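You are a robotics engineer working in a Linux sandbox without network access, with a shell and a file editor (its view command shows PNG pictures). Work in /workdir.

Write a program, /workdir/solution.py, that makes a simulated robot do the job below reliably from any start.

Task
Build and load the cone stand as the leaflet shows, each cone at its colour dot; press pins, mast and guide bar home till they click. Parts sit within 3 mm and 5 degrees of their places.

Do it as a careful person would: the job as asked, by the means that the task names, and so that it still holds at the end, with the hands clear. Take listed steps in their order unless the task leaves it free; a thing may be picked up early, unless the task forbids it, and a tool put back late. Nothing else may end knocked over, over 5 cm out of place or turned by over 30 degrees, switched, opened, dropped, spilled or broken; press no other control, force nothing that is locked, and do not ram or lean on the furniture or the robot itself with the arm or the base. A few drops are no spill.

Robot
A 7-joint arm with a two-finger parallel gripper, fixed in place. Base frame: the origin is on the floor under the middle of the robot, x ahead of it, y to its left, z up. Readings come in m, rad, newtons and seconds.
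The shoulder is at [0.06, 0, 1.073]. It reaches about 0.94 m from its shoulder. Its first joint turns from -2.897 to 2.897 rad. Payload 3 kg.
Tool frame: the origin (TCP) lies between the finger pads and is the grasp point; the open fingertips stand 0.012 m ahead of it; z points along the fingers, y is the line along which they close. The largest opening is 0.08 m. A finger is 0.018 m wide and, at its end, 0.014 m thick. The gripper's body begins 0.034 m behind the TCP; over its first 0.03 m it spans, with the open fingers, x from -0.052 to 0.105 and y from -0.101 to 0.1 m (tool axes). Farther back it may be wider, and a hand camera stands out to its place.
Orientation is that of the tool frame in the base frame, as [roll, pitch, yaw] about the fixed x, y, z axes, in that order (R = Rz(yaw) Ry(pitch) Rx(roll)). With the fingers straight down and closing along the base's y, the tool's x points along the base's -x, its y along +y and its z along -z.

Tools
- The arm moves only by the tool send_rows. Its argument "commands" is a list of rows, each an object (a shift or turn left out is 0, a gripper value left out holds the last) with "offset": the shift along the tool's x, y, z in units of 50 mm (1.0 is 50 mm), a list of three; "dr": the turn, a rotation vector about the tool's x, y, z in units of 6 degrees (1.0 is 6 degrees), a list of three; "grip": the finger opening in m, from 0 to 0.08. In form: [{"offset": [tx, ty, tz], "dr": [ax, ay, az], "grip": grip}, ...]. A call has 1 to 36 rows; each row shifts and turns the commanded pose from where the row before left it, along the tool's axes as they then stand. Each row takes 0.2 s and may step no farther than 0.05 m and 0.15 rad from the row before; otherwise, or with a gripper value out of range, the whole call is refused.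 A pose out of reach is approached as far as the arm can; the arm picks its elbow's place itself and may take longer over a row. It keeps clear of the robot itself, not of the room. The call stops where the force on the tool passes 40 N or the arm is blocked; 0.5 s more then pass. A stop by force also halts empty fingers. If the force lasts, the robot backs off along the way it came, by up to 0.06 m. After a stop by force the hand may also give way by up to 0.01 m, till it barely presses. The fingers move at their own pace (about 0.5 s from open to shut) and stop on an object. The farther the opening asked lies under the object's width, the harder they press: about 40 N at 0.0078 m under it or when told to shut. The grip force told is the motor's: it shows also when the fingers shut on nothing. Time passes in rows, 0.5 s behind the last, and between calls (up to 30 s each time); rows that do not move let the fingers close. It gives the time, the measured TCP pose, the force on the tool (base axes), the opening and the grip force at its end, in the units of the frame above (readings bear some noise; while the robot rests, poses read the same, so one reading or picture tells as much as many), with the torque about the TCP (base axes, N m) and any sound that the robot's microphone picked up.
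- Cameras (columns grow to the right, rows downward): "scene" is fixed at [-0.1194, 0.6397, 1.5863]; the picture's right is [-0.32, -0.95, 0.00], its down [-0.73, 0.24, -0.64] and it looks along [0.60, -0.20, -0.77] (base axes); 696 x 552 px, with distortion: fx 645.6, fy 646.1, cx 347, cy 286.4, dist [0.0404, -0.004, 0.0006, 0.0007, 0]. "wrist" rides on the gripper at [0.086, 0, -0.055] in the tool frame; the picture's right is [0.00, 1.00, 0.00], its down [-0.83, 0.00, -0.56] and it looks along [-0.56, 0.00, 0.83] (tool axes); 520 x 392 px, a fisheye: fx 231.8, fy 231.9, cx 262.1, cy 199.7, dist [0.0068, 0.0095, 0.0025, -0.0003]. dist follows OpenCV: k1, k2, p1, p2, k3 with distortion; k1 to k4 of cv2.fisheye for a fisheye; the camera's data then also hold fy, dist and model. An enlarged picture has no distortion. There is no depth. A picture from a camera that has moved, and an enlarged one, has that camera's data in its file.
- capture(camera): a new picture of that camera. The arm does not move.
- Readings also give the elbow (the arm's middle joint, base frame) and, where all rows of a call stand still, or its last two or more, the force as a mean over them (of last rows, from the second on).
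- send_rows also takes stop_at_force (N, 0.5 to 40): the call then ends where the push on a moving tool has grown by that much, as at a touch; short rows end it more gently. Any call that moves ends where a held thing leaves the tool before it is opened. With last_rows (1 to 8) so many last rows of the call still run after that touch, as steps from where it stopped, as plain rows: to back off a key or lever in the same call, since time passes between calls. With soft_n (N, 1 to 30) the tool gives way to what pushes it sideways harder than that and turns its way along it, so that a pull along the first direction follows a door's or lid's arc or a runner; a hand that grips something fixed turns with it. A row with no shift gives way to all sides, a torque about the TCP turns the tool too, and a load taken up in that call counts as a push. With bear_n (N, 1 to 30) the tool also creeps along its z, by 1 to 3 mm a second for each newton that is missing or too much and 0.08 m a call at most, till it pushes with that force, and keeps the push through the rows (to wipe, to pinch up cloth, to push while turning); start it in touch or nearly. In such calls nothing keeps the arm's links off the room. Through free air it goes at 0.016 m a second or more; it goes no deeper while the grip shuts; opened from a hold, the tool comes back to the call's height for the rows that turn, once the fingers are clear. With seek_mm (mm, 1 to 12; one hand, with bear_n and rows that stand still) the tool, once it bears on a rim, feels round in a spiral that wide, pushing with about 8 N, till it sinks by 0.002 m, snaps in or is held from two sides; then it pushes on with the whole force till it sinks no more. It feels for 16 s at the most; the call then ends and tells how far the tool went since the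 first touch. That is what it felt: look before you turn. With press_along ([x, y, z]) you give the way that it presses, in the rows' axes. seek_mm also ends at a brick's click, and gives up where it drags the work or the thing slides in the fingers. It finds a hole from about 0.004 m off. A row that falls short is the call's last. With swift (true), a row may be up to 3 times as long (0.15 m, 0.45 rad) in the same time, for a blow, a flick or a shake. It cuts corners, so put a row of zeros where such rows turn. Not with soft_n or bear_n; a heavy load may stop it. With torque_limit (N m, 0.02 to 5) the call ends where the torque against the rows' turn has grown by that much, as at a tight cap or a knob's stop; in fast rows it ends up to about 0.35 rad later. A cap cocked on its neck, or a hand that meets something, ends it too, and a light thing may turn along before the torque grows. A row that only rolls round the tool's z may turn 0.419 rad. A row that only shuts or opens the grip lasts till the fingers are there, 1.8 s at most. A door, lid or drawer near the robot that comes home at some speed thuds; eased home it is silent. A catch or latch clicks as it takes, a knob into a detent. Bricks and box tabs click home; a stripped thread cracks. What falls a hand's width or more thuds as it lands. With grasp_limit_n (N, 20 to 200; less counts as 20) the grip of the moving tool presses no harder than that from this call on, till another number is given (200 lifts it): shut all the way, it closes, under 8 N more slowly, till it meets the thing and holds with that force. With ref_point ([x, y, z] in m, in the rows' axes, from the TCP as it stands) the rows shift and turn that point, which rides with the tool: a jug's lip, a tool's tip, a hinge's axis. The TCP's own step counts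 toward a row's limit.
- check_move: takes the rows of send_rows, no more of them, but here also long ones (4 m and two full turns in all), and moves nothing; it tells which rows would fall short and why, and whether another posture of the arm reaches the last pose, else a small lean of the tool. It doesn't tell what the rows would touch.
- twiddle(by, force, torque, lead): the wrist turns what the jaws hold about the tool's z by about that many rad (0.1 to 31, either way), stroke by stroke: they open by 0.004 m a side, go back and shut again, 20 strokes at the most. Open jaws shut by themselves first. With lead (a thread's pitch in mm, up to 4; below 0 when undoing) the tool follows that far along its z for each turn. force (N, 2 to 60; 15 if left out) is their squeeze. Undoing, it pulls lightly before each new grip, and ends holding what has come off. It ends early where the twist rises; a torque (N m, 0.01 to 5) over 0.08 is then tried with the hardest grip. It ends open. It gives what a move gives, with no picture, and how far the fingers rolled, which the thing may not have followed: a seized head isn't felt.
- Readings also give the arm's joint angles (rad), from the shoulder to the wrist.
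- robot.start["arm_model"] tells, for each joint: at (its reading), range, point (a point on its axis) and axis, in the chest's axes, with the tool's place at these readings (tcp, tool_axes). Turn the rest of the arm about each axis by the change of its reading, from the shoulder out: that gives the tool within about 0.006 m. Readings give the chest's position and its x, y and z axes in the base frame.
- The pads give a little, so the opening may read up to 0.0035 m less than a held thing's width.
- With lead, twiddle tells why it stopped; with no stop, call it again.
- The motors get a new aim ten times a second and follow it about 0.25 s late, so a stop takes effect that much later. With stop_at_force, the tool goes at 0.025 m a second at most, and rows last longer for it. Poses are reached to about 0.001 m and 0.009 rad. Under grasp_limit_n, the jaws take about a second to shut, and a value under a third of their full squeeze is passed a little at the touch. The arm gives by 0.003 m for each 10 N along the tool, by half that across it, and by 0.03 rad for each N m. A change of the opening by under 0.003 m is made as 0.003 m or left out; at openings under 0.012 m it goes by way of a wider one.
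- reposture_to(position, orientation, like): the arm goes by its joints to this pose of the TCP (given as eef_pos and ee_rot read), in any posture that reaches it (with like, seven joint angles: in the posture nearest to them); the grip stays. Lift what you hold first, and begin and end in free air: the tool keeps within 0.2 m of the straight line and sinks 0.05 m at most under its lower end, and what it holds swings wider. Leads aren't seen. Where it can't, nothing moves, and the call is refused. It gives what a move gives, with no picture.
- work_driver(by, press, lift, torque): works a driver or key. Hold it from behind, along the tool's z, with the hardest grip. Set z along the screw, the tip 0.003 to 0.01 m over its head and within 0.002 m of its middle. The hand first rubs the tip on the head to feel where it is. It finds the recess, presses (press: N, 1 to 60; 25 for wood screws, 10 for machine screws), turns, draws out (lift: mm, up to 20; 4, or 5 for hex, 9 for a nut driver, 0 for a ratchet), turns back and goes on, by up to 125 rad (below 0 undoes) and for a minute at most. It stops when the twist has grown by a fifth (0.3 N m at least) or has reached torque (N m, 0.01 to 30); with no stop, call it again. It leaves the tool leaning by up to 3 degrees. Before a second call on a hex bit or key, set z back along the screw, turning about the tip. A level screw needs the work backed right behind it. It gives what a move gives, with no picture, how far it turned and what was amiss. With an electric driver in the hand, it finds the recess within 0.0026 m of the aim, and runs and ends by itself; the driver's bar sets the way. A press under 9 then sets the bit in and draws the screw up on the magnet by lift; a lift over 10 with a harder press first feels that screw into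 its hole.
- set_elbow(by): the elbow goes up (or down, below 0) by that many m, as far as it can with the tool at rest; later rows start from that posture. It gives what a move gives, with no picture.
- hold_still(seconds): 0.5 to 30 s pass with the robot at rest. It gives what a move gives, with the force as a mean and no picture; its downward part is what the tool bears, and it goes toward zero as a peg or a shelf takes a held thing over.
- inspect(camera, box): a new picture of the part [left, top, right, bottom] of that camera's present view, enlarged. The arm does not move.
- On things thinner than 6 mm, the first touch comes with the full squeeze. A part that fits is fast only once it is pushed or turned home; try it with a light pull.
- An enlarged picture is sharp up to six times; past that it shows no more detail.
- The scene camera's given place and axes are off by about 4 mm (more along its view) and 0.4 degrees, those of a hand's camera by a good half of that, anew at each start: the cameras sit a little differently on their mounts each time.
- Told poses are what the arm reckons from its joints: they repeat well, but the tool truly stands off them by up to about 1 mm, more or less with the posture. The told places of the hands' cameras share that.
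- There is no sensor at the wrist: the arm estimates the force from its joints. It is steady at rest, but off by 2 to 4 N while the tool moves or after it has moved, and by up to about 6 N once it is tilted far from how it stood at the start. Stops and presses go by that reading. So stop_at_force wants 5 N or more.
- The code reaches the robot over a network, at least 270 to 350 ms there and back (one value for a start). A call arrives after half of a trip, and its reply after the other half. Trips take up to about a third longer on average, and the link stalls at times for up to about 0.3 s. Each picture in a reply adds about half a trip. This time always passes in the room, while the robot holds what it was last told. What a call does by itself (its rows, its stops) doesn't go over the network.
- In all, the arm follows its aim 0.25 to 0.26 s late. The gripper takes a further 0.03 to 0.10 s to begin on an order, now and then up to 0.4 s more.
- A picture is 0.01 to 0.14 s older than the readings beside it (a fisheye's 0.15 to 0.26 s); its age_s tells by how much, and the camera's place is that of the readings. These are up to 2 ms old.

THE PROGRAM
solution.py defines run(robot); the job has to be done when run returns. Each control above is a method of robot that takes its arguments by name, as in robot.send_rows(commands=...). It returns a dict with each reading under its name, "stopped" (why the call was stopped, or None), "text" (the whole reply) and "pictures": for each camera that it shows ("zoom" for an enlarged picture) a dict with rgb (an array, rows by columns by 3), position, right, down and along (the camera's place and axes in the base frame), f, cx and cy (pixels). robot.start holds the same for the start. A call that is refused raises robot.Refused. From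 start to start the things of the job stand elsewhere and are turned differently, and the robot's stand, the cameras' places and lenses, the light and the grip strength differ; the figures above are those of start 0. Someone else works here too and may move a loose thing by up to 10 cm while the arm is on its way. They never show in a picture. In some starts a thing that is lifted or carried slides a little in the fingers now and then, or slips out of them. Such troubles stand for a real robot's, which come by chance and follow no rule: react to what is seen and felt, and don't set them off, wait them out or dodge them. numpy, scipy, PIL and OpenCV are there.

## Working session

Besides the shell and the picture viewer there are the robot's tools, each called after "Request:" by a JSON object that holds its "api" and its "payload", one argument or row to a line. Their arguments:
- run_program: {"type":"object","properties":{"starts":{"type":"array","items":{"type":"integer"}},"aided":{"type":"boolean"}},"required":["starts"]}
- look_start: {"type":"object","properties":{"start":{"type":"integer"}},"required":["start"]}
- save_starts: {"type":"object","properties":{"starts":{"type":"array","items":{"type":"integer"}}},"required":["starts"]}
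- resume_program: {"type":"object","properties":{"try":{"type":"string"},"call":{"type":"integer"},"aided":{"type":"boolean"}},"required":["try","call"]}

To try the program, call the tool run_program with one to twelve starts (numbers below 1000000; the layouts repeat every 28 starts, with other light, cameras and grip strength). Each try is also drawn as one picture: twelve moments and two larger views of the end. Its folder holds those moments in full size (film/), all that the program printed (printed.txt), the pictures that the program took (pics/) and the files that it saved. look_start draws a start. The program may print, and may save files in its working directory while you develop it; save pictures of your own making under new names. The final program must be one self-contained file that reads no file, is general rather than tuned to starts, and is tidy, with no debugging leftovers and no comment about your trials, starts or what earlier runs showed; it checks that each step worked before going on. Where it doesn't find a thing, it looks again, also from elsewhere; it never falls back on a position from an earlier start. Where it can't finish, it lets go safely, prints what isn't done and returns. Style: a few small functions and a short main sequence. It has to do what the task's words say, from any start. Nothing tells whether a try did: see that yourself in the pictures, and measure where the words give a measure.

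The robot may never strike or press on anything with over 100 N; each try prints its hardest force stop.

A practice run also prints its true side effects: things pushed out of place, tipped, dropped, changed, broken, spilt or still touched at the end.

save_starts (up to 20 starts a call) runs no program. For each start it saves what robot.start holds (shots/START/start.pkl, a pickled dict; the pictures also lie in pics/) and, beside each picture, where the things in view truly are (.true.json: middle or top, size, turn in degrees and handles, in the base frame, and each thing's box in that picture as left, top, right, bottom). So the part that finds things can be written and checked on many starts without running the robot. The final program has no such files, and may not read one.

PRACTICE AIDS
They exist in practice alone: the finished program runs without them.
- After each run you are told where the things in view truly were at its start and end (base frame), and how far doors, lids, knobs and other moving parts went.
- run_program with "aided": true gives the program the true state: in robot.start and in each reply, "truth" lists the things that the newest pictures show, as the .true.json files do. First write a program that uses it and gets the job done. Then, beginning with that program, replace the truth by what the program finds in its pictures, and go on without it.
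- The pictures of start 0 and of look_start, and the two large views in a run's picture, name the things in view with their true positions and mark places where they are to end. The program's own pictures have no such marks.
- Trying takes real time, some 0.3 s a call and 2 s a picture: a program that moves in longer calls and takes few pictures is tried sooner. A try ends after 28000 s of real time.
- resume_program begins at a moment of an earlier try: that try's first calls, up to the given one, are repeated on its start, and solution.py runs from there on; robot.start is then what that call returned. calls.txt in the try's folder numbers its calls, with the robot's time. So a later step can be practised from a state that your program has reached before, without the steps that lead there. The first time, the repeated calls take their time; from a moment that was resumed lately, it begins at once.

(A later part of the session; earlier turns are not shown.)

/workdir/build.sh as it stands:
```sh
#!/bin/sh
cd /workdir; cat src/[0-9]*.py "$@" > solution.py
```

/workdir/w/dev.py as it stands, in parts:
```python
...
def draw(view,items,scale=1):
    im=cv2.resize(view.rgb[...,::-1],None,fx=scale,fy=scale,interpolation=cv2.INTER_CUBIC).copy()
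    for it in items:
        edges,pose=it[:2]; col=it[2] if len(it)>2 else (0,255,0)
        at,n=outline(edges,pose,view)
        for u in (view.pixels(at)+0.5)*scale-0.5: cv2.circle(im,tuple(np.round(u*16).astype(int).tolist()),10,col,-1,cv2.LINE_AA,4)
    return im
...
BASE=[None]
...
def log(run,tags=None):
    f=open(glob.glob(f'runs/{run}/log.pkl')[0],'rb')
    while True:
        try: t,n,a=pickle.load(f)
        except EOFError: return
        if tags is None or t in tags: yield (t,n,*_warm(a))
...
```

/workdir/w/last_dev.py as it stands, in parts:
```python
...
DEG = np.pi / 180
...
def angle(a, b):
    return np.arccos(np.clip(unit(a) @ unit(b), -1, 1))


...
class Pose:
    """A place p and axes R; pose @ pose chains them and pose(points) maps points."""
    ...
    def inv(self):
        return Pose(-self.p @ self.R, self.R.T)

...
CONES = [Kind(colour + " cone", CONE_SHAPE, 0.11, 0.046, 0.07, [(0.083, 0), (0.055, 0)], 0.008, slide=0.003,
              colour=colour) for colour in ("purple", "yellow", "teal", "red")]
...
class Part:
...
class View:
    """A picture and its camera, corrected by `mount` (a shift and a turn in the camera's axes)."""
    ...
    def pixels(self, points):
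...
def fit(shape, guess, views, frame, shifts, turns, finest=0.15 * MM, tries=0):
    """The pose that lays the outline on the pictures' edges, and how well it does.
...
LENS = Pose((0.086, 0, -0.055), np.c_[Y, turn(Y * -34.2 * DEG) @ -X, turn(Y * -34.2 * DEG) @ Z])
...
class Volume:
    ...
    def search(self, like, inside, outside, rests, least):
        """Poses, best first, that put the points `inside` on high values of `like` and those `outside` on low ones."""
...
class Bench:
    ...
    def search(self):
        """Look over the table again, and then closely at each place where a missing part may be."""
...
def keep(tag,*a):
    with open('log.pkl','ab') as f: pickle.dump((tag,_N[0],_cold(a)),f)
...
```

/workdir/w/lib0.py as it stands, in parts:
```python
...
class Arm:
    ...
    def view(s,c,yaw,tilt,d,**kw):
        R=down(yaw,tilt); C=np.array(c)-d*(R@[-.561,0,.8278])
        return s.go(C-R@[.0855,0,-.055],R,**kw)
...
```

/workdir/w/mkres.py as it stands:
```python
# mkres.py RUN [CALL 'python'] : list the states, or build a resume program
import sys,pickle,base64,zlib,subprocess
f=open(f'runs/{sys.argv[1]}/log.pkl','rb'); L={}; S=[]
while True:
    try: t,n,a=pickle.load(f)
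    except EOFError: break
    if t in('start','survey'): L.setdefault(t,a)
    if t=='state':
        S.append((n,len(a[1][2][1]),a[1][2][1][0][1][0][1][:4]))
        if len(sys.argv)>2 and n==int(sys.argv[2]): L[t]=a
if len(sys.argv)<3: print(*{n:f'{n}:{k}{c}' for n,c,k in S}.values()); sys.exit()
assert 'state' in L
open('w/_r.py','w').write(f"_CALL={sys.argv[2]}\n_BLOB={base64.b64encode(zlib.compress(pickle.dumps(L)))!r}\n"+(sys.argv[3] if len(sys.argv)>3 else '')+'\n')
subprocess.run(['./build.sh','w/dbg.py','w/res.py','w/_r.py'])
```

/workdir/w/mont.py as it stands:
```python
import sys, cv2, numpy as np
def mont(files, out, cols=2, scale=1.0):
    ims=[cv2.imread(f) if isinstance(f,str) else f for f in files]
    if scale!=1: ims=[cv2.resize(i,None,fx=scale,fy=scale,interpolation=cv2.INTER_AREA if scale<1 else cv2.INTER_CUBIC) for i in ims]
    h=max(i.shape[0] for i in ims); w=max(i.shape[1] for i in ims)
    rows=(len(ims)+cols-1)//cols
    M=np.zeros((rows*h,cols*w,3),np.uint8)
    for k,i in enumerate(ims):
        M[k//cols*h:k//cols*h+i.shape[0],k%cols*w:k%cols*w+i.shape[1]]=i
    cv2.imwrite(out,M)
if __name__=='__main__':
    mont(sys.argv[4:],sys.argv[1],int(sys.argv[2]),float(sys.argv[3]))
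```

View /workdir/w/a.png

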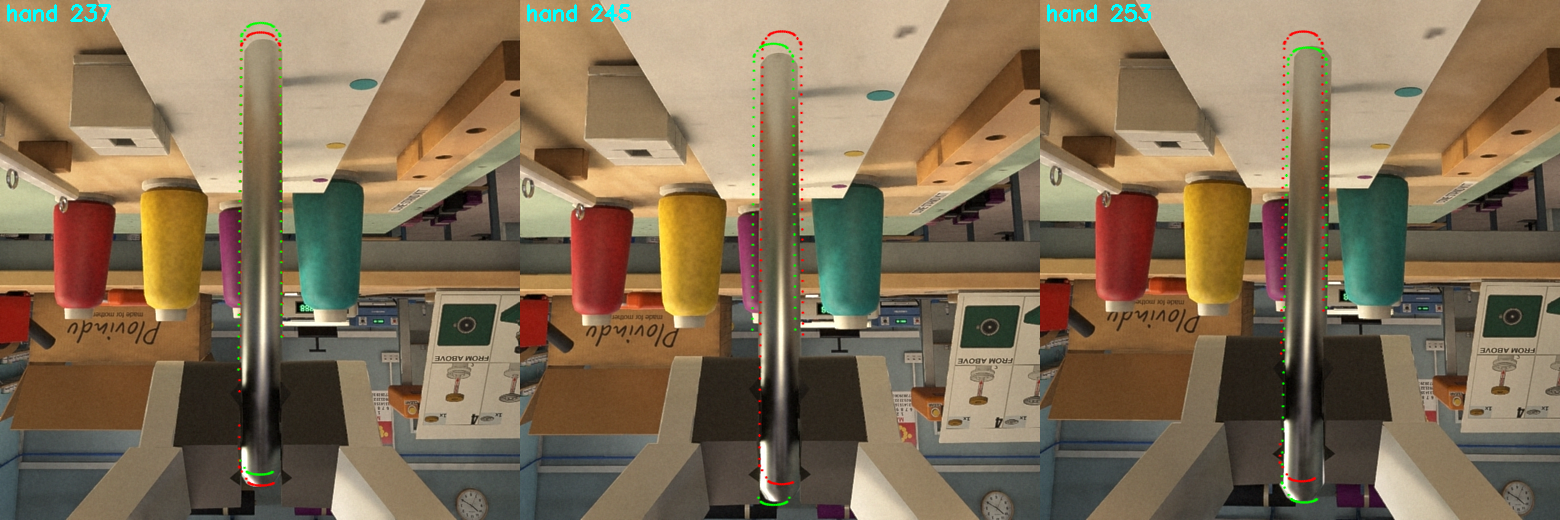

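```bash
cd /workdir; cat > w/t79.py <<'E'
exec(open('w/dev.py').read())
run,a,b,name=sys.argv[1],int(sys.argv[2]),int(sys.argv[3]),sys.argv[4]
base=next(log(run,['state']))[7]; BASE[0]=base
for x in log(run,['truth']):
    if a<=x[1]<=b:
        for t in eval(x[2]):
            if name in t['name'] and abs(base.inv(t['centre'])[1])<0.02 and base.inv(t['centre'])[0]>0.09: print(x[1],np.round(base.inv(t['centre'])*1e3,1),{k:v for k,v in t.items() if k not in('centre','box')})
E
python3 w/t79.py 045_start172 230 260 pin | cut -c1-250; grep -n "hand\|down\|seek\|PICK\|TROUBLE\|press" runs/045_start177/notes.txt | sed -n '/mast/,$p' | cut -c1-200 | head -70
```

```text
236 [115.2  -0.8  63.1] {'name': 'spool pin', 'size': [0.008, 0.008, 0.085], 'yaw': 33.0, 'tilt': 2, 'foot_top_z': [0.792, 0.877]}
237 [115.2  -0.8  63.1] {'name': 'spool pin', 'size': [0.008, 0.008, 0.085], 'yaw': 33.0, 'tilt': 2, 'foot_top_z': [0.792, 0.877]}
238 [117.3  -0.1  48.1] {'name': 'spool pin', 'size': [0.008, 0.008, 0.085], 'yaw': 33.0, 'tilt': 1, 'foot_top_z': [0.777, 0.862]}
239 [117.3  -0.1  48.1] {'name': 'spool pin', 'size': [0.008, 0.008, 0.085], 'yaw': 33.0, 'tilt': 1, 'foot_top_z': [0.777, 0.862]}
240 [118.   -0.8  49.1] {'name': 'spool pin', 'size': [0.008, 0.008, 0.085], 'yaw': 33.0, 'tilt': 2, 'foot_top_z': [0.778, 0.863]}
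241 [117.3  -0.1  48.1] {'name': 'spool pin', 'size': [0.008, 0.008, 0.085], 'yaw': 33.0, 'tilt': 1, 'foot_top_z': [0.777, 0.862]}
242 [116.6  -0.8  41.1] {'name': 'spool pin', 'size': [0.008, 0.008, 0.085], 'yaw': 33.0, 'tilt': 3, 'foot_top_z': [0.771, 0.856]}
243 [118.7  -0.1  41.1] {'name': 'spool pin', 'size': [0.008, 0.008, 0.085], 'yaw': 32.0, 'tilt': 4, 'foot_top_z': [0.771, 0.856]}
244 [114.5  -1.5  60.1] {'name': 'spool pin', 'size': [0.008, 0.008, 0.085], 'yaw': 31.0, 'tilt': 4, 'foot_top_z': [0.789, 0.875]}
245 [114.5  -1.5  60.1] {'name': 'spool pin', 'size': [0.008, 0.008, 0.085], 'yaw': 31.0, 'tilt': 4, 'foot_top_z': [0.789, 0.875]}
246 [117.3  -0.1  47.1] {'name': 'spool pin', 'size': [0.008, 0.008, 0.085], 'yaw': 31.0, 'tilt': 3, 'foot_top_z': [0.777, 0.862]}
247 [117.3  -0.1  47.1] {'name': 'spool pin', 'size': [0.008, 0.008, 0.085], 'yaw': 31.0, 'tilt': 3, 'foot_top_z': [0.777, 0.862]}
248 [117.3  -1.5  48.1] {'name': 'spool pin', 'size': [0.008, 0.008, 0.085], 'yaw': 31.0, 'tilt': 3, 'foot_top_z': [0.778, 0.863]}
249 [117.3  -0.1  47.1] {'name': 'spool pin', 'size': [0.008, 0.008, 0.085], 'yaw': 31.0, 'tilt': 3, 'foot_top_z': [0.777, 0.862]}
250 [117.3  -1.5  41.1] {'name': 'spool pin', 'size': [0.008, 0.008, 0.085], 'yaw': 30.0, 'tilt': 3, 'foot_top_z': [0.771, 0.856]}
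251 [118.    2.   41.1] {'name': 'spool pin', 'size': [0.008, 0.008, 0.085], 'yaw': 34.0, 'tilt': 5, 'foot_top_z': [0.771, 0.856]}
252 [118.   -0.8  59.1] {'name': 'spool pin', 'size': [0.008, 0.008, 0.085], 'yaw': 32.0, 'tilt': 3, 'foot_top_z': [0.789, 0.874]}
253 [118.   -0.8  59.1] {'name': 'spool pin', 'size': [0.008, 0.008, 0.085], 'yaw': 32.0, 'tilt': 3, 'foot_top_z': [0.789, 0.874]}
254 [117.3  -0.1  48.1] {'name': 'spool pin', 'size': [0.008, 0.008, 0.085], 'yaw': 32.0, 'tilt': 3, 'foot_top_z': [0.777, 0.863]}
255 [117.3  -0.1  41.1] {'name': 'spool pin', 'size': [0.008, 0.008, 0.085], 'yaw': 32.0, 'tilt': 3, 'foot_top_z': [0.771, 0.856]}
256 [117.3   2.7  41.1] {'name': 'spool pin', 'size': [0.008, 0.008, 0.085], 'yaw': 34.0, 'tilt': 5, 'foot_top_z': [0.771, 0.856]}
149:[413] PICK mast(166,129,83|0^-179) cost 0.61 rise 0 0 0
154:[420] TROUBLE the arm was stopped on its way
160:[468] PICK mast(202,-89,-2|90^1) cost 7.85 rise 7 -179 40
163:[478] hand q 0.81 0.81 [ 3.   0.9 -2.1] [ 1.7  5.1 -3.7] [ 0.3 -0.6 -1.8] 0.0112 44.8
164:[480] down 17.8 of 0.0 [-0.5 -0.1] [2.3, -1.3, 2.2] False -91 50
165:[483] hand q 0.78 0.78 [ 2.6  0.4 -1.7] [ 3.   0.4 -1.1] [ 0.2  0.2 -0.1] 0.0112 45.9
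166:[488] down 20.6 of 0.0 [-0.2  2.1] [2.4, -1.6, 2.9] False -92 50
167:[491] hand q 0.81 0.81 [-1.8 -0.2  1.5] [-2.  -0.9  1.3] [ 0.1 -0.1  0.2] 0.0112 44.4
168:[496] down 18.3 of 0.0 [-0.6 -1.1] [2.1, -1.9, 2.8] False -92 50
169:[496] TROUBLE it does not go in
174:[540] PICK mast(198,-87,-2|90^-0) cost 8.08 rise 11 180 40
177:[550] hand q 0.39 0.39 [ 0.7 -0.2  5.4] [-12.3  -6.8 -12.2] [ 0.7 -6.4  1.8] 0.011 45.4
178:[550] TROUBLE there is no room to set it down
188:[625] TROUBLE it is not in sight and within reach
192:[659] PICK mast(248,-95,-2|90^-174) cost 5.07 rise 0 6 60
195:[673] hand q 0.35 0.35 [ 6.9 -0.5  8.2] [9.6 0.1 6.5] [-0.1  0.9  0.3] 0.012 44.8
198:[678] down 46.2 of 0.0 [-1.7  3. ] [2.3, -1.8, 1.5] False 90 31
199:[684] hand q 0.38 0.39 [10.7  0.2 -6. ] [11.1  0.6 -6.2] [-0.1  0.1  0.1] 0.012 44.9
200:[687] down 33.9 of 0.0 [-0.8  2.8] [1.6, -2.8, 1.2] False 90 31
201:[693] hand q 0.33 0.40 [-0.2  0.5  9.1] [20.6 -0.2 -5.2] [ 0.1  6.9 -0.1] 0.012 45.0
202:[699] hand q 0.38 0.38 [ 1.  -0.1 -1. ] [ 0.6 -0.2 -0.6] [-0.1 -0.1 -0.1] 0.012 44.7
203:[703] down 37.0 of 0.0 [-0.2  0.9] [1.2, -2.4, 2.4] False 90 38
204:[703] TROUBLE it does not go in
211:[761] PICK guid(240,-95,-1|0^6) cost 0.52 rise 0 6 0
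215:[774] hand q 0.48 0.48 [0.7 0.  0.3] [ 0.9 -0.2  0.3] [0.5 0.4 0.1] 0.0153 45.2
217:[781] PICK mast(244,-97,-1|90^6) cost 5.07 rise 0 6 60
220:[789] TROUBLE it is no longer where it was
224:[823] PICK mast(-5,28,77|13^-145) cost 1.06 rise 0 -179 22
227:[830] TROUBLE it is no longer where it was
231:[864] PICK mast(-5,27,76|13^-146) cost 1.45 rise 0 179 22
234:[871] TROUBLE it is no longer where it was
239:[911] TROUBLE it is not in sight and within reach
243:[945] TROUBLE it is not in sight and within reach
250:<run_path>.Trouble: mast: the arm was stopped on its way; it does not go in; there is no room to set it down; it is not in sight and within reach; it is no longer where it was
```

```bash
cd /workdir; python3 - <<'E'
import glob,re
for f in sorted(glob.glob('runs/0[2-4]*/notes.txt')):
    kind=None; hand=None; seek=False; out=[]
    for l in open(f):
        m=re.search(r'PICK (\w+)',l)
        if m: kind=m[1]; rise=re.search(r'rise (\d+)',l)[1]
        if ' hand q' in l: hand=l.split()[4]
        if ' seek ' in l: seek=True
        if ' down ' in l:
            w=l.split()
            if kind in('pin','mast') and w[-1].isdigit() and int(w[-1])>20: out.append(f"{w[0]}{kind} r{rise} q{hand} d{w[2]}{'S' if seek else ''} y{w[-2]} t{w[-1]}")
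            seek=False
    if out: print(f[5:17],' | '.join(out))
E
```

```text
035_start66/ [102]pin r5 q0.69 d2.8 y180 t29
036_start61/ [354]mast r11 q0.39 d1.6 y180 t40
037_start118 [235]pin r13 q0.64 d3.5 y180 t38
037_start122 [211]pin r9 q0.63 d2.1 y165 t31 | [249]pin r13 q0.53 d10.3S y180 t37 | [259]pin r13 q0.51 d9.5S y-179 t39 | [266]pin r13 q0.56 d11.0 y180 t38 | [333]pin r12 q0.56 d-2.0 y-180 t39
038_start122 [498]pin r13 q0.64 d2.9 y180 t40
042_start145 [339]mast r11 q0.55 d1.0 y-180 t43
045_start168 [569]mast r6 q0.71 d26.8S y-180 t60 | [576]mast r6 q0.56 d32.0 y-180 t59 | [583]mast r6 q0.70 d33.3 y-179 t59 | [1168]mast r12 q0.52 d25.3S y180 t45 | [1176]mast r12 q0.52 d29.8 y180 t45 | [1184]mast r12 q0.53 d29.7 y180 t45
045_start172 [243]pin r13 q0.59 d13.1S y180 t45 | [251]pin r13 q0.59 d13.3S y179 t44 | [256]pin r13 q0.59 d12.7S y180 t44
045_start173 [201]pin r4 q0.60 d3.5S y15 t61 | [256]pin r13 q0.64 d1.6 y180 t45
045_start177 [480]mast r7 q0.81 d17.8 y-91 t50 | [488]mast r7 q0.78 d20.6 y-92 t50 | [496]mast r7 q0.81 d18.3 y-92 t50 | [678]mast r0 q0.35 d46.2 y90 t31 | [687]mast r0 q0.39 d33.9 y90 t31 | [703]mast r0 q0.38 d37.0 y90 t38
```

```bash
cd /workdir; cat > w/t80.py <<'E'
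exec(open('w/dev.py').read())
for run,calls in [('045_start172',(237,245,253)),('045_start173',(195,196,250,251,252,253)),('037_start122',(206,207,208,243,244,251,252,261,262,327,328,329)),('045_start177',(478,483,491)),('045_start168',(564,565,566,571,572,578,579,1162,1163,1164,1170,1171,1178,1179))]:
    base=next(log(run,['state']))[7]; BASE[0]=base
    T={n:eval(s) for t,n,s in log(run,['truth']) if n in calls}
    for t,n,views,a,b in log(run,['hand']):
        if n not in calls: continue
        tool=views[0].told@LENS.inv; kind=a.kind; load=tool.inv@a.pose
        pivot=a.pose(Z*load.inv.p[2])
        frame=Pose(pivot,np.c_[np.cross(tool.R[:,1],a.pose.axis),tool.R[:,1],a.pose.axis])
        out=[]
        for across,sway in ((3,0.4),(0.3,4),(3,4)):
            pose,q=fit(kind.shape,a.pose,views,frame,(across,0.5,3),(1.5,sway,0 if kind.round else 2),tries=8)
            out.append(f"q{q:.2f} mid{np.round(base.inv(pose(Z*kind.length/2))*1e3,1)} ax{np.round(base.inv.R@pose.axis/DEG,1)[:2]}")
        tr=[(np.round(base.inv(x['centre'])*1e3,1),x['tilt']) for x in T.get(n,[]) if 'pin' in x['name'] and np.linalg.norm(np.array(x['centre'])-a.middle)<0.02]
        print(run[-3:],n,kind.name,*out,tr,sep=' | ')
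E
python3 w/t80.py 2>&1 | sed 's/array//g; s/  */ /g'
```

```text
172 | 237 | pin | q0.59 mid[115. -0.5 65.1] ax[ 0.1 -0. ] | q0.59 mid[115.4 -0.5 64.7] ax[ 1.9 -0.1] | q0.60 mid[116.3 -0.3 63.9] ax[5. 0.2] | [(([115.2, -0.8, 63.1]), 2)]
172 | 245 | pin | q0.60 mid[113.9 -1.1 63. ] ax[ 0.3 -0.1] | q0.60 mid[114.4 -1.2 62.3] ax[ 3.1 -0.2] | q0.61 mid[114.2 -1.2 62.5] ax[ 2.6 -0.2] | [(([114.5, -1.5, 60.1]), 4)]
172 | 253 | pin | q0.61 mid[117.1 -0.3 62.2] ax[0.1 1.3] | q0.61 mid[117. -0.3 62.2] ax[0.3 1.3] | q0.63 mid[117.5 -0.3 61.5] ax[3.1 1.2] | [(([118. , -0.8, 59.1]), 3)]
173 | 251 | pin | q0.63 mid[116.8 -0.5 64. ] ax[0.6 0.3] | q0.63 mid[116.7 -0.5 64.1] ax[0.1 0.2] | q0.64 mid[117. -0.5 63.8] ax[1.7 0.3] | [(([116.5, 0.9, 63.1]), 0)]
122 | 208 | pin | q0.65 mid[38.3 0.1 61.6] ax[0.3 0.3] | q0.65 mid[38.4 0.1 61.6] ax[0.5 0.2] | q0.65 mid[37.9 0.2 61.6] ax[-0.3 0.4] | [(([36.5, 0.8, 61.6]), 0)]
122 | 328 | pin | q0.61 mid[115. -1.1 62. ] ax[0.2 0.5] | q0.61 mid[115.2 -1.1 61.9] ax[0.8 0.5] | q0.61 mid[115.2 -1.1 61.8] ax[1. 0.5] | [(([112.9, -0.6, 62.6]), 178)]
177 | 478 | mast | q0.81 mid[ 2. 58. 133.7] ax[-0.2 0.6] | q0.81 mid[ 2.7 57.3 134.1] ax[-1. 0.7] | q0.79 mid[ 3.5 57.3 133.9] ax[-1.6 0.8] | []
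177 | 483 | mast | q0.55 mid[ 2.3 57.3 134.5] ax[-0.2 -0.3] | q0.52 mid[ 2.3 57.7 133.2] ax[-0.7 -0.3] | q0.43 mid[ 0.9 57.2 133.9] ax[ 0.3 -0.3] | []
177 | 491 | mast | q0.57 mid[ 4.7 57.2 130.9] ax[-1.6 0.3] | q0.57 mid[ 4.4 57.4 131. ] ax[-1.3 0.3] | q0.44 mid[ 2.6 57.2 132.4] ax[-0.4 0.3] | []
168 | 572 | mast | q0.72 mid[ 0.1 57.7 130.7] ax[-0.3 -0.2] | q0.69 mid[ 0.2 57.7 130.2] ax[-0.2 -0.2] | q0.59 mid[ 0.2 57.7 130.9] ax[-0.3 -0.2] | []
168 | 579 | mast | q0.61 mid[ 0.2 56.8 135. ] ax[-0.2 -0.3] | q0.65 mid[ 0.7 57.3 131.1] ax[0.2 0. ] | q0.66 mid[ 0.7 57.2 131.2] ax[ 0.2 -0. ] | []
168 | 1162 | mast | q0.54 mid[ -0.4 60.4 135.8] ax[-0.5 -0.1] | q0.54 mid[ -0.1 60.4 135.7] ax[-0.5 -0.1] | q0.53 mid[ -0.6 60.4 136.1] ax[-0.9 -0.1] | []
168 | 1171 | mast | q0.55 mid[ -0.2 57.4 130.8] ax[-0.1 0.2] | q0.55 mid[ -0.4 57.4 130.9] ax[-0.2 0.2] | q0.56 mid[ -1.1 57.4 131.8] ax[-1. 0.2] | []
168 | 1179 | mast | q0.54 mid[ 0.3 57.2 130.1] ax[-0.4 -0. ] | q0.53 mid[ 0.5 57.2 134.4] ax[-0.4 -0. ] | q0.54 mid[ 0.2 57.2 130.5] ax[-0.9 -0. ] | []
```

```bash
cd /workdir; cat > w/exp1.py <<'E'

def _box(view,points,m=15):
    px=view.pixels(points); low,high=np.clip([px.min(0)-m,px.max(0)+m],0,view.hidden.shape[::-1]).astype(int).tolist(); return low+high
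_ih=in_hand
def in_hand(arm,load):
    new=_ih(arm,load)
    if load.kind.sunk and angle(load.pose.axis,-Z)>20*DEG:
        scene=View(arm.robot.start['pictures']['scene']); part=Part(load.kind,arm.pose@new.pose)
        v=View(arm.robot.inspect(camera='scene',box=_box(scene,part.skin))['pictures']['zoom'])
        keep('scene',[v],part,Part(load.kind,arm.pose))
    return new
_ins=insert
def insert(bench,target):
    try: r=_ins(bench,target)
    except Trouble: r=None
    raise SystemExit
E
python3 w/mkres.py 045_start172 227 "$(cat w/exp1.py)"; python3 w/mkres.py 045_start177; python3 w/mkres.py 045_start168
```

```text
20:pin18 40:pin17 59:pin16 75:pin15 91:felt14 108:felt13 125:felt12 140:felt11 159:hold10 175:hold9 189:hold8 205:hold7 219:purp6 272:purp6 331:purp6 352:purp6 368:purp5 384:yell4 397:red 3 413:mast2 468:mast2 540:mast2 625:mast2 659:mast2 761:mast2 781:mast2 823:mast2 864:mast2 911:mast2 945:mast2
18:pin18 39:pin17 59:pin16 80:pin15 99:felt14 116:felt13 133:felt12 147:felt11 191:felt11 205:hold10 221:hold9 270:hold9 286:hold8 299:hold7 315:purp6 336:purp6 352:yell5 365:yell4 381:red 3 439:red 3 455:mast2 504:mast2 549:mast2 553:mast2 638:mast2 666:mast2 693:mast2 722:mast2 749:mast2 779:mast2 809:mast2 837:mast2 867:mast2 897:mast2 925:mast2 953:mast2 983:mast2 1010:mast2 1041:mast2 1069:mast2 1137:mast2 1153:mast2 1228:mast2 1260:mast2 1292:mast2
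```

Request:
{"api": "resume_program", "payload": {
  "try": "045_start172",
  "call": 227,
  "aided": true
}}

```text
start 172: the program ran to its end; ended at 553 s after 35 calls; force stops 0; side effects: stand pin is still touched; picture: runs/046_start172/film.png
truly, at the start (base frame, m): felt pad middle [0.598, 0.414, 0.76], turned -45.0 degrees; cone holder middle [0.314, 0.365, 0.769], turned 27.0 degrees; overlock cone middle [0.119, 0.735, 0.804], turned 65.0 degrees; felt pad middle [0.663, 0.349, 0.76], turned -45.0 degrees; cone holder middle [0.403, 0.304, 0.769], turned -45.0 degrees; overlock cone middle [0.226, 0.707, 0.804], turned -45.0 degrees; felt pad middle [0.534, 0.35, 0.76], turned -45.0 degrees; cone holder middle [0.512, 0.239, 0.769], turned 116.0 degrees; overlock cone middle [0.159, 0.6, 0.804], turned -140.0 degrees; felt pad middle [0.599, 0.285, 0.76], turned -45.0 degrees; cone holder middle [0.51, 0.124, 0.769], turned -92.0 degrees; overlock cone middle [0.25, 0.813, 0.804], turned 25.0 degrees; spool pin middle [0.173, 0.513, 0.791], turned -45.0 degrees; spool pin middle [0.209, 0.477, 0.791], turned -45.0 degrees; spool pin middle [0.244, 0.442, 0.791], turned -45.0 degrees; spool pin middle [0.279, 0.407, 0.791], turned -45.0 degrees
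truly, at the end (base frame, m): felt pad middle [0.598, 0.414, 0.76], turned -45.0 degrees; cone holder middle [0.314, 0.365, 0.769], turned 27.0 degrees; overlock cone middle [0.119, 0.735, 0.804], turned 65.0 degrees; felt pad middle [0.663, 0.349, 0.76], turned -45.0 degrees; cone holder middle [0.403, 0.304, 0.769], turned -45.0 degrees; overlock cone middle [0.226, 0.707, 0.804], turned -45.0 degrees; felt pad middle [0.534, 0.35, 0.76], turned -45.0 degrees; cone holder middle [0.512, 0.239, 0.769], turned 116.0 degrees; overlock cone middle [0.159, 0.6, 0.804], turned -140.0 degrees; cone holder middle [0.51, 0.124, 0.769], turned -92.0 degrees; overlock cone middle [0.25, 0.813, 0.804], turned 25.0 degrees; spool pin middle [0.427, 0.409, 0.814], turned 36.0 degrees; spool pin middle [0.257, 0.572, 0.799], turned -44.0 degrees; spool pin middle [0.313, 0.516, 0.798], turned -60.0 degrees; spool pin middle [0.368, 0.461, 0.799], turned -45.0 degrees; guide mast middle [0.548, 0.463, 0.854], turned -45.0 degrees
```

```bash
cd /workdir; cat runs/046_start172/notes.txt | cut -c1-160; python3 w/mkres.py 045_start177 468 "$(cat w/exp1.py)"
```

```text
[227] PICK pin(-300,-60,-18|90^-135) cost 5.43 rise 13 -135 45
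[229] doubt q 0.53
[232] pick q 0.64 [-0.5 -0.1 -0. ] 0.1731
[235] grip 0.0068 35.8 [ 0.4  0.9 -2.9]
[237] hand q 0.58 0.58 [-1.1  1.1  0.5] [-1.5  0.7  0.9] [ 0.4 -0.4  0. ] 0.0068 35.7
[244] seek None
[244] down 13.0 of 0.0 [1.1 1. ] [-2.8, -1.9, 7.4] False -180 45
[248] hand q 0.54 0.54 [-2.9  0.1 -2.7] [-3.1  0.8 -2.5] [-0.7 -0.2  0. ] 0.0068 35.9
[255] seek None
[255] down 14.6 of 0.0 [2.8 4.4] [-3.7, 0.1, 4.9] False -179 45
[257] hand q 0.63 0.63 [-3.2 -0.3 -0.5] [-3.4 -0.  -0.3] [-0.3 -0.3 -0. ] 0.0068 35.9
[262] seek None
[262] down 14.2 of 0.0 [1.  4.9] [-3.5, -1.2, 6.4] False 180 44
```

Request:
{"api": "resume_program", "payload": {
  "try": "045_start177",
  "call": 468,
  "aided": true
}}

```text
start 177: the program ran to its end; ended at 1021 s after 31 calls; force stops 0; side effects: stand guide is still touched; picture: runs/047_start177/film.png
truly, at the start (base frame, m): felt pad middle [0.703, 0.378, 0.76], turned -45.0 degrees; cone holder middle [0.445, 0.311, 0.769], turned -45.0 degrees; overlock cone middle [0.099, 0.635, 0.804], turned -59.0 degrees; felt pad middle [0.769, 0.313, 0.76], turned -45.0 degrees; cone holder middle [0.585, 0.253, 0.769], turned 150.0 degrees; overlock cone middle [0.231, 0.687, 0.804], turned 64.0 degrees; felt pad middle [0.64, 0.315, 0.76], turned -45.0 degrees; cone holder middle [0.49, 0.261, 0.769], turned 159.0 degrees; overlock cone middle [0.247, 0.587, 0.804], turned -45.0 degrees; felt pad middle [0.705, 0.25, 0.76], turned -45.0 degrees; cone holder middle [0.681, 0.076, 0.755], turned -132.0 degrees; overlock cone middle [0.267, 0.771, 0.804], turned 62.0 degrees; spool pin middle [0.279, 0.477, 0.791], turned -45.0 degrees; spool pin middle [0.315, 0.442, 0.791], turned -45.0 degrees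; spool pin middle [0.35, 0.407, 0.791], turned -45.0 degrees; spool pin middle [0.385, 0.371, 0.791], turned -45.0 degrees
truly, at the end (base frame, m): felt pad middle [0.529, 0.37, 0.775], turned -70.0 degrees; overlock cone middle [0.364, 0.536, 0.834], turned -72.0 degrees; felt pad middle [0.474, 0.426, 0.775], turned 21.0 degrees; overlock cone middle [0.419, 0.482, 0.834], turned 70.0 degrees; felt pad middle [0.419, 0.481, 0.775], turned -1.0 degrees; overlock cone middle [0.474, 0.427, 0.834], turned -68.0 degrees; felt pad middle [0.364, 0.536, 0.775], turned 21.0 degrees; overlock cone middle [0.53, 0.371, 0.834], turned 62.0 degrees; guide mast middle [0.536, 0.5, 0.753], turned -128.0 degrees; thread guide bar middle [0.488, 0.495, 0.911], turned -176.0 degrees; cone stand base middle [0.458, 0.465, 0.765], turned -45.0 degrees; cone stand kit board middle [0.456, 0.463, 0.757], turned -45.0 degrees; cone stand leaflet middle [0.643, 0.716, 0.873], turned -52.0 degrees
```

```bash
cd /workdir; cat runs/047_start177/notes.txt | cut -c1-170; cat > w/t81.py <<'E'
exec(open('w/dev.py').read())
ims=[]
for run in sys.argv[1:]:
    for t,n,vs,a,b in log(run,['scene']):
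        im=draw(vs[0],[(a.kind.shape,a.pose)]); cv2.putText(im,f'{run[:3]} {n}',(5,20),0,0.7,(255,255,0),2); ims.append(im)
mont(ims,'w/a.png',3,1)
E
python3 w/t81.py 046_start172 047_start177
```

```text
[468] PICK mast(202,-89,-2|90^1) cost 7.85 rise 7 -179 40
[471] pick q 0.52 [ 1.4 -0.8 -0.1] 1.0269
[474] grip 0.0113 45.0 [-0.4  0.3  0.2]
[478] hand q 0.80 0.80 [ 0.1 -0.4  0.1] [-1.  -1.2 -1.2] [ 0.1 -0.5  0.2] 0.0112 44.7
[484] down 14.7 of 0.0 [-1.  -0.2] [2.2, -1.4, 2.1] False -90 50
[487] hand q 0.80 0.80 [ 1.3  1.6 -1. ] [ 1.3  3.4 -0.9] [ 0.3  0.  -0.9] 0.0112 45.2
[490] down 16.0 of 0.0 [-0.6  0.5] [2.0, -1.8, 1.9] False -91 50
[493] hand q 0.83 0.83 [-0.  -0.2 -0.2] [-0.2  0.2 -0.4] [ 0.  -0.1 -0.2] 0.0112 44.9
[499] down 15.8 of 0.0 [ 1.4 -0.8] [2.6, -2.4, 3.1] False -91 50
```

View /workdir/w/a.png

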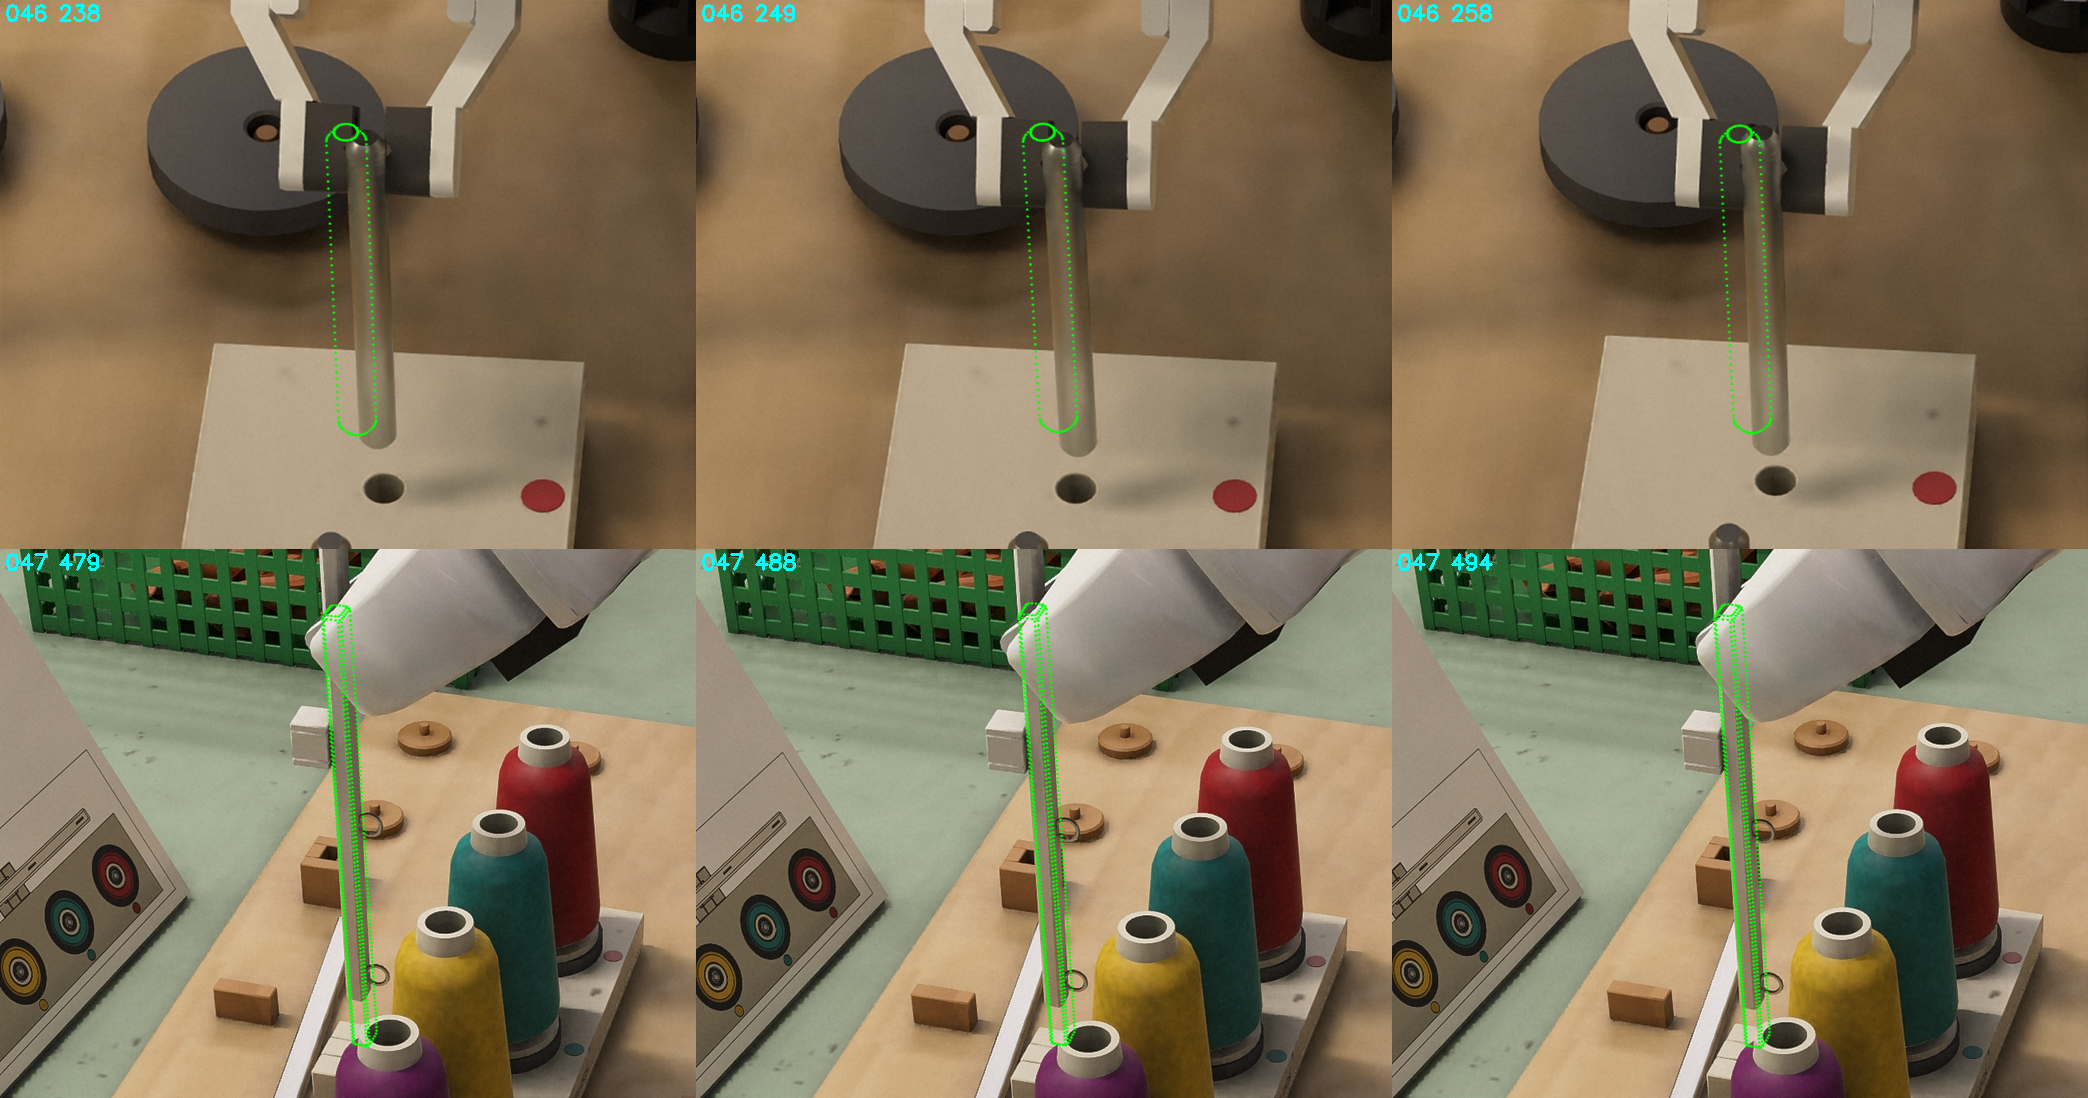

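```bash
cd /workdir; cat > w/t82.py <<'E'
exec(open('w/dev.py').read())
run='047_start177'; ims=[]
st=next(log(run,['state'])); fitted=st[3]
t,n,vs,a,b=next(log(run,['scene']))
ims.append(draw(vs[0],[(a.kind.shape,a.pose)]+[(p.kind.shape,p.pose,(0,255,255)) for p in fitted if p.kind in CONES]))
t,n,hv,c,d=next(log(run,['hand']))
for v in hv: ims.append(draw(v,[(a.kind.shape,a.pose)]))
t,n,pv,c,d=next(log(run,['pick']))
for v in pv[:2]: ims.append(draw(v,[(d.kind.shape,d.pose)]))
mont(ims,'w/a.png',3,1)
E
python3 w/t82.py
```

```text
(no output)
```

View /workdir/w/a.png

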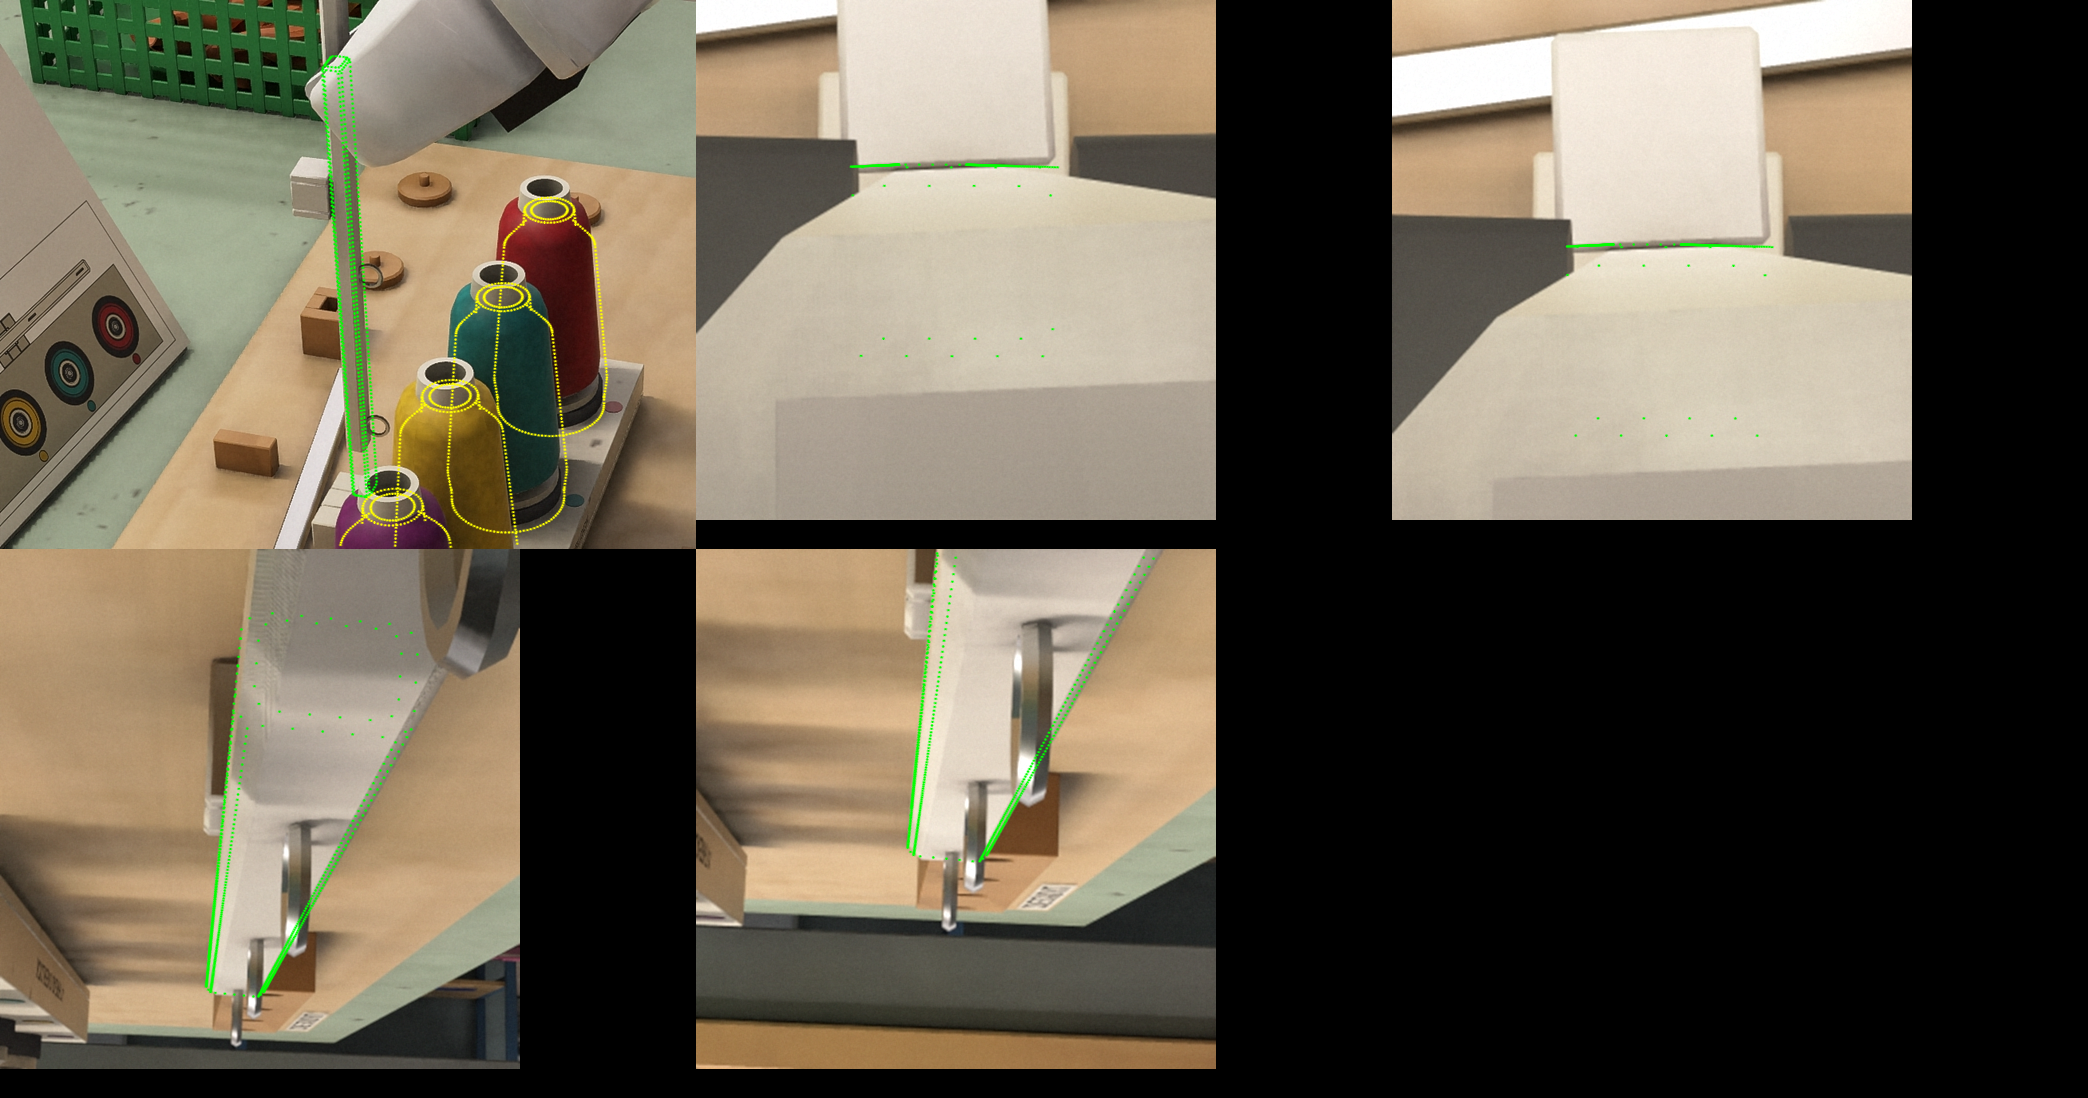

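```bash
cd /workdir; sed -n '154,160p;169,174p' runs/045_start177/notes.txt | cut -c1-150; grep -n "found" -A5 runs/045_start174/notes.txt | tail -22 | cut -c1-150; cat > w/t83.py <<'E'
exec(open('w/dev.py').read())
ims=[]
for run,k in (('045_start177',3),('045_start174',-1)):
    S=list(log(run,['survey'])); print([s[1] for s in S]); s=S[k]; base=s[3]; BASE[0]=base
    print(s[1],*map(tell,s[4]))
    for i in (0,2,5): ims.append(cv2.resize(s[2][i].rgb[...,::-1],None,fx=1.25,fy=1.25))
    if '177' in run: print(base.inv([0.536,0.5,0.753])*1e3, np.arctan2(base.R[1,0],base.R[0,0])/DEG)
mont(ims,'w/a.png',3,1)
E
python3 w/t83.py
```

```text
[420] TROUBLE the arm was stopped on its way
[468] found 
      mast(166,129,83|0^-179) -> mast(186,145,73|15^53) 0.07 
      mast(0,58,89|0^0) -> mast(11,77,62|10^-98) 0.14 
      mast(235,-107,-18|90^-0) -> mast(202,-89,-2|90^1) 0.53 
      mast(269,-107,-20|92^-1) -> mast(242,-98,-20|90^0) 0.36
[468] PICK mast(202,-89,-2|90^1) cost 7.85 rise 7 -179 40
[496] TROUBLE it does not go in
[540] found 
      mast(202,-89,-2|90^1) -> mast(198,-87,-2|90^-0) 0.55 
      mast(0,58,89|0^0) -> mast(5,28,81|13^-29) 0.16 
      mast(235,-104,-16|90^-0) -> mast(210,-86,0|90^0) 0.45
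[540] PICK mast(198,-87,-2|90^-0) cost 8.08 rise 11 180 40
102-      yell(-238,4,33|0^68) -> yell(-213,12,46|175^-150) 0.04 
103-      yell(-39,0,63|0^0) -> yell(-38,-1,63|0^90) 0.78 
104-      yell(-35,0,55|0^0) -> yell(-38,-1,63|0^98) 0.78 
105-      yell(-75,-15,23|90^-160) -> yell(-69,-2,14|98^10) 0.20 
106-      yell(5,40,23|90^-170) -> yell(3,48,41|89^175) 0.18 
--
132:[366] found 
133-      mast(166,129,83|0^131) -> mast(156,91,71|15^-110) 0.13 
134-      mast(0,58,89|0^0) -> mast(-43,23,110|13^-153) 0.00
135-[366] TROUBLE it is not in sight and within reach
136:[388] found
137-[388] TROUBLE it is not in sight and within reach
138:[410] found
139-[410] TROUBLE it is not in sight and within reach
140:[432] found
141-[432] TROUBLE it is not in sight and within reach
142:[454] found
143-[454] TROUBLE it is not in sight and within reach
144-[454] END Traceback (most recent call last):
145-  File "solution.py", line 1653, in run
146-    do_next_job(bench)
147-    ~~~~~~~~~~~^^^^^^^
[20, 246, 299, 436, 514, 569, 639, 723, 803, 844, 885, 925]
436 guid(240,-90,-1|0^0)
[ 29.509   96.2117 -18.7303] -44.99707134288034
[18, 236, 346, 380, 402, 424, 446]
446 guid(-30,136,-1|0^-0)
```

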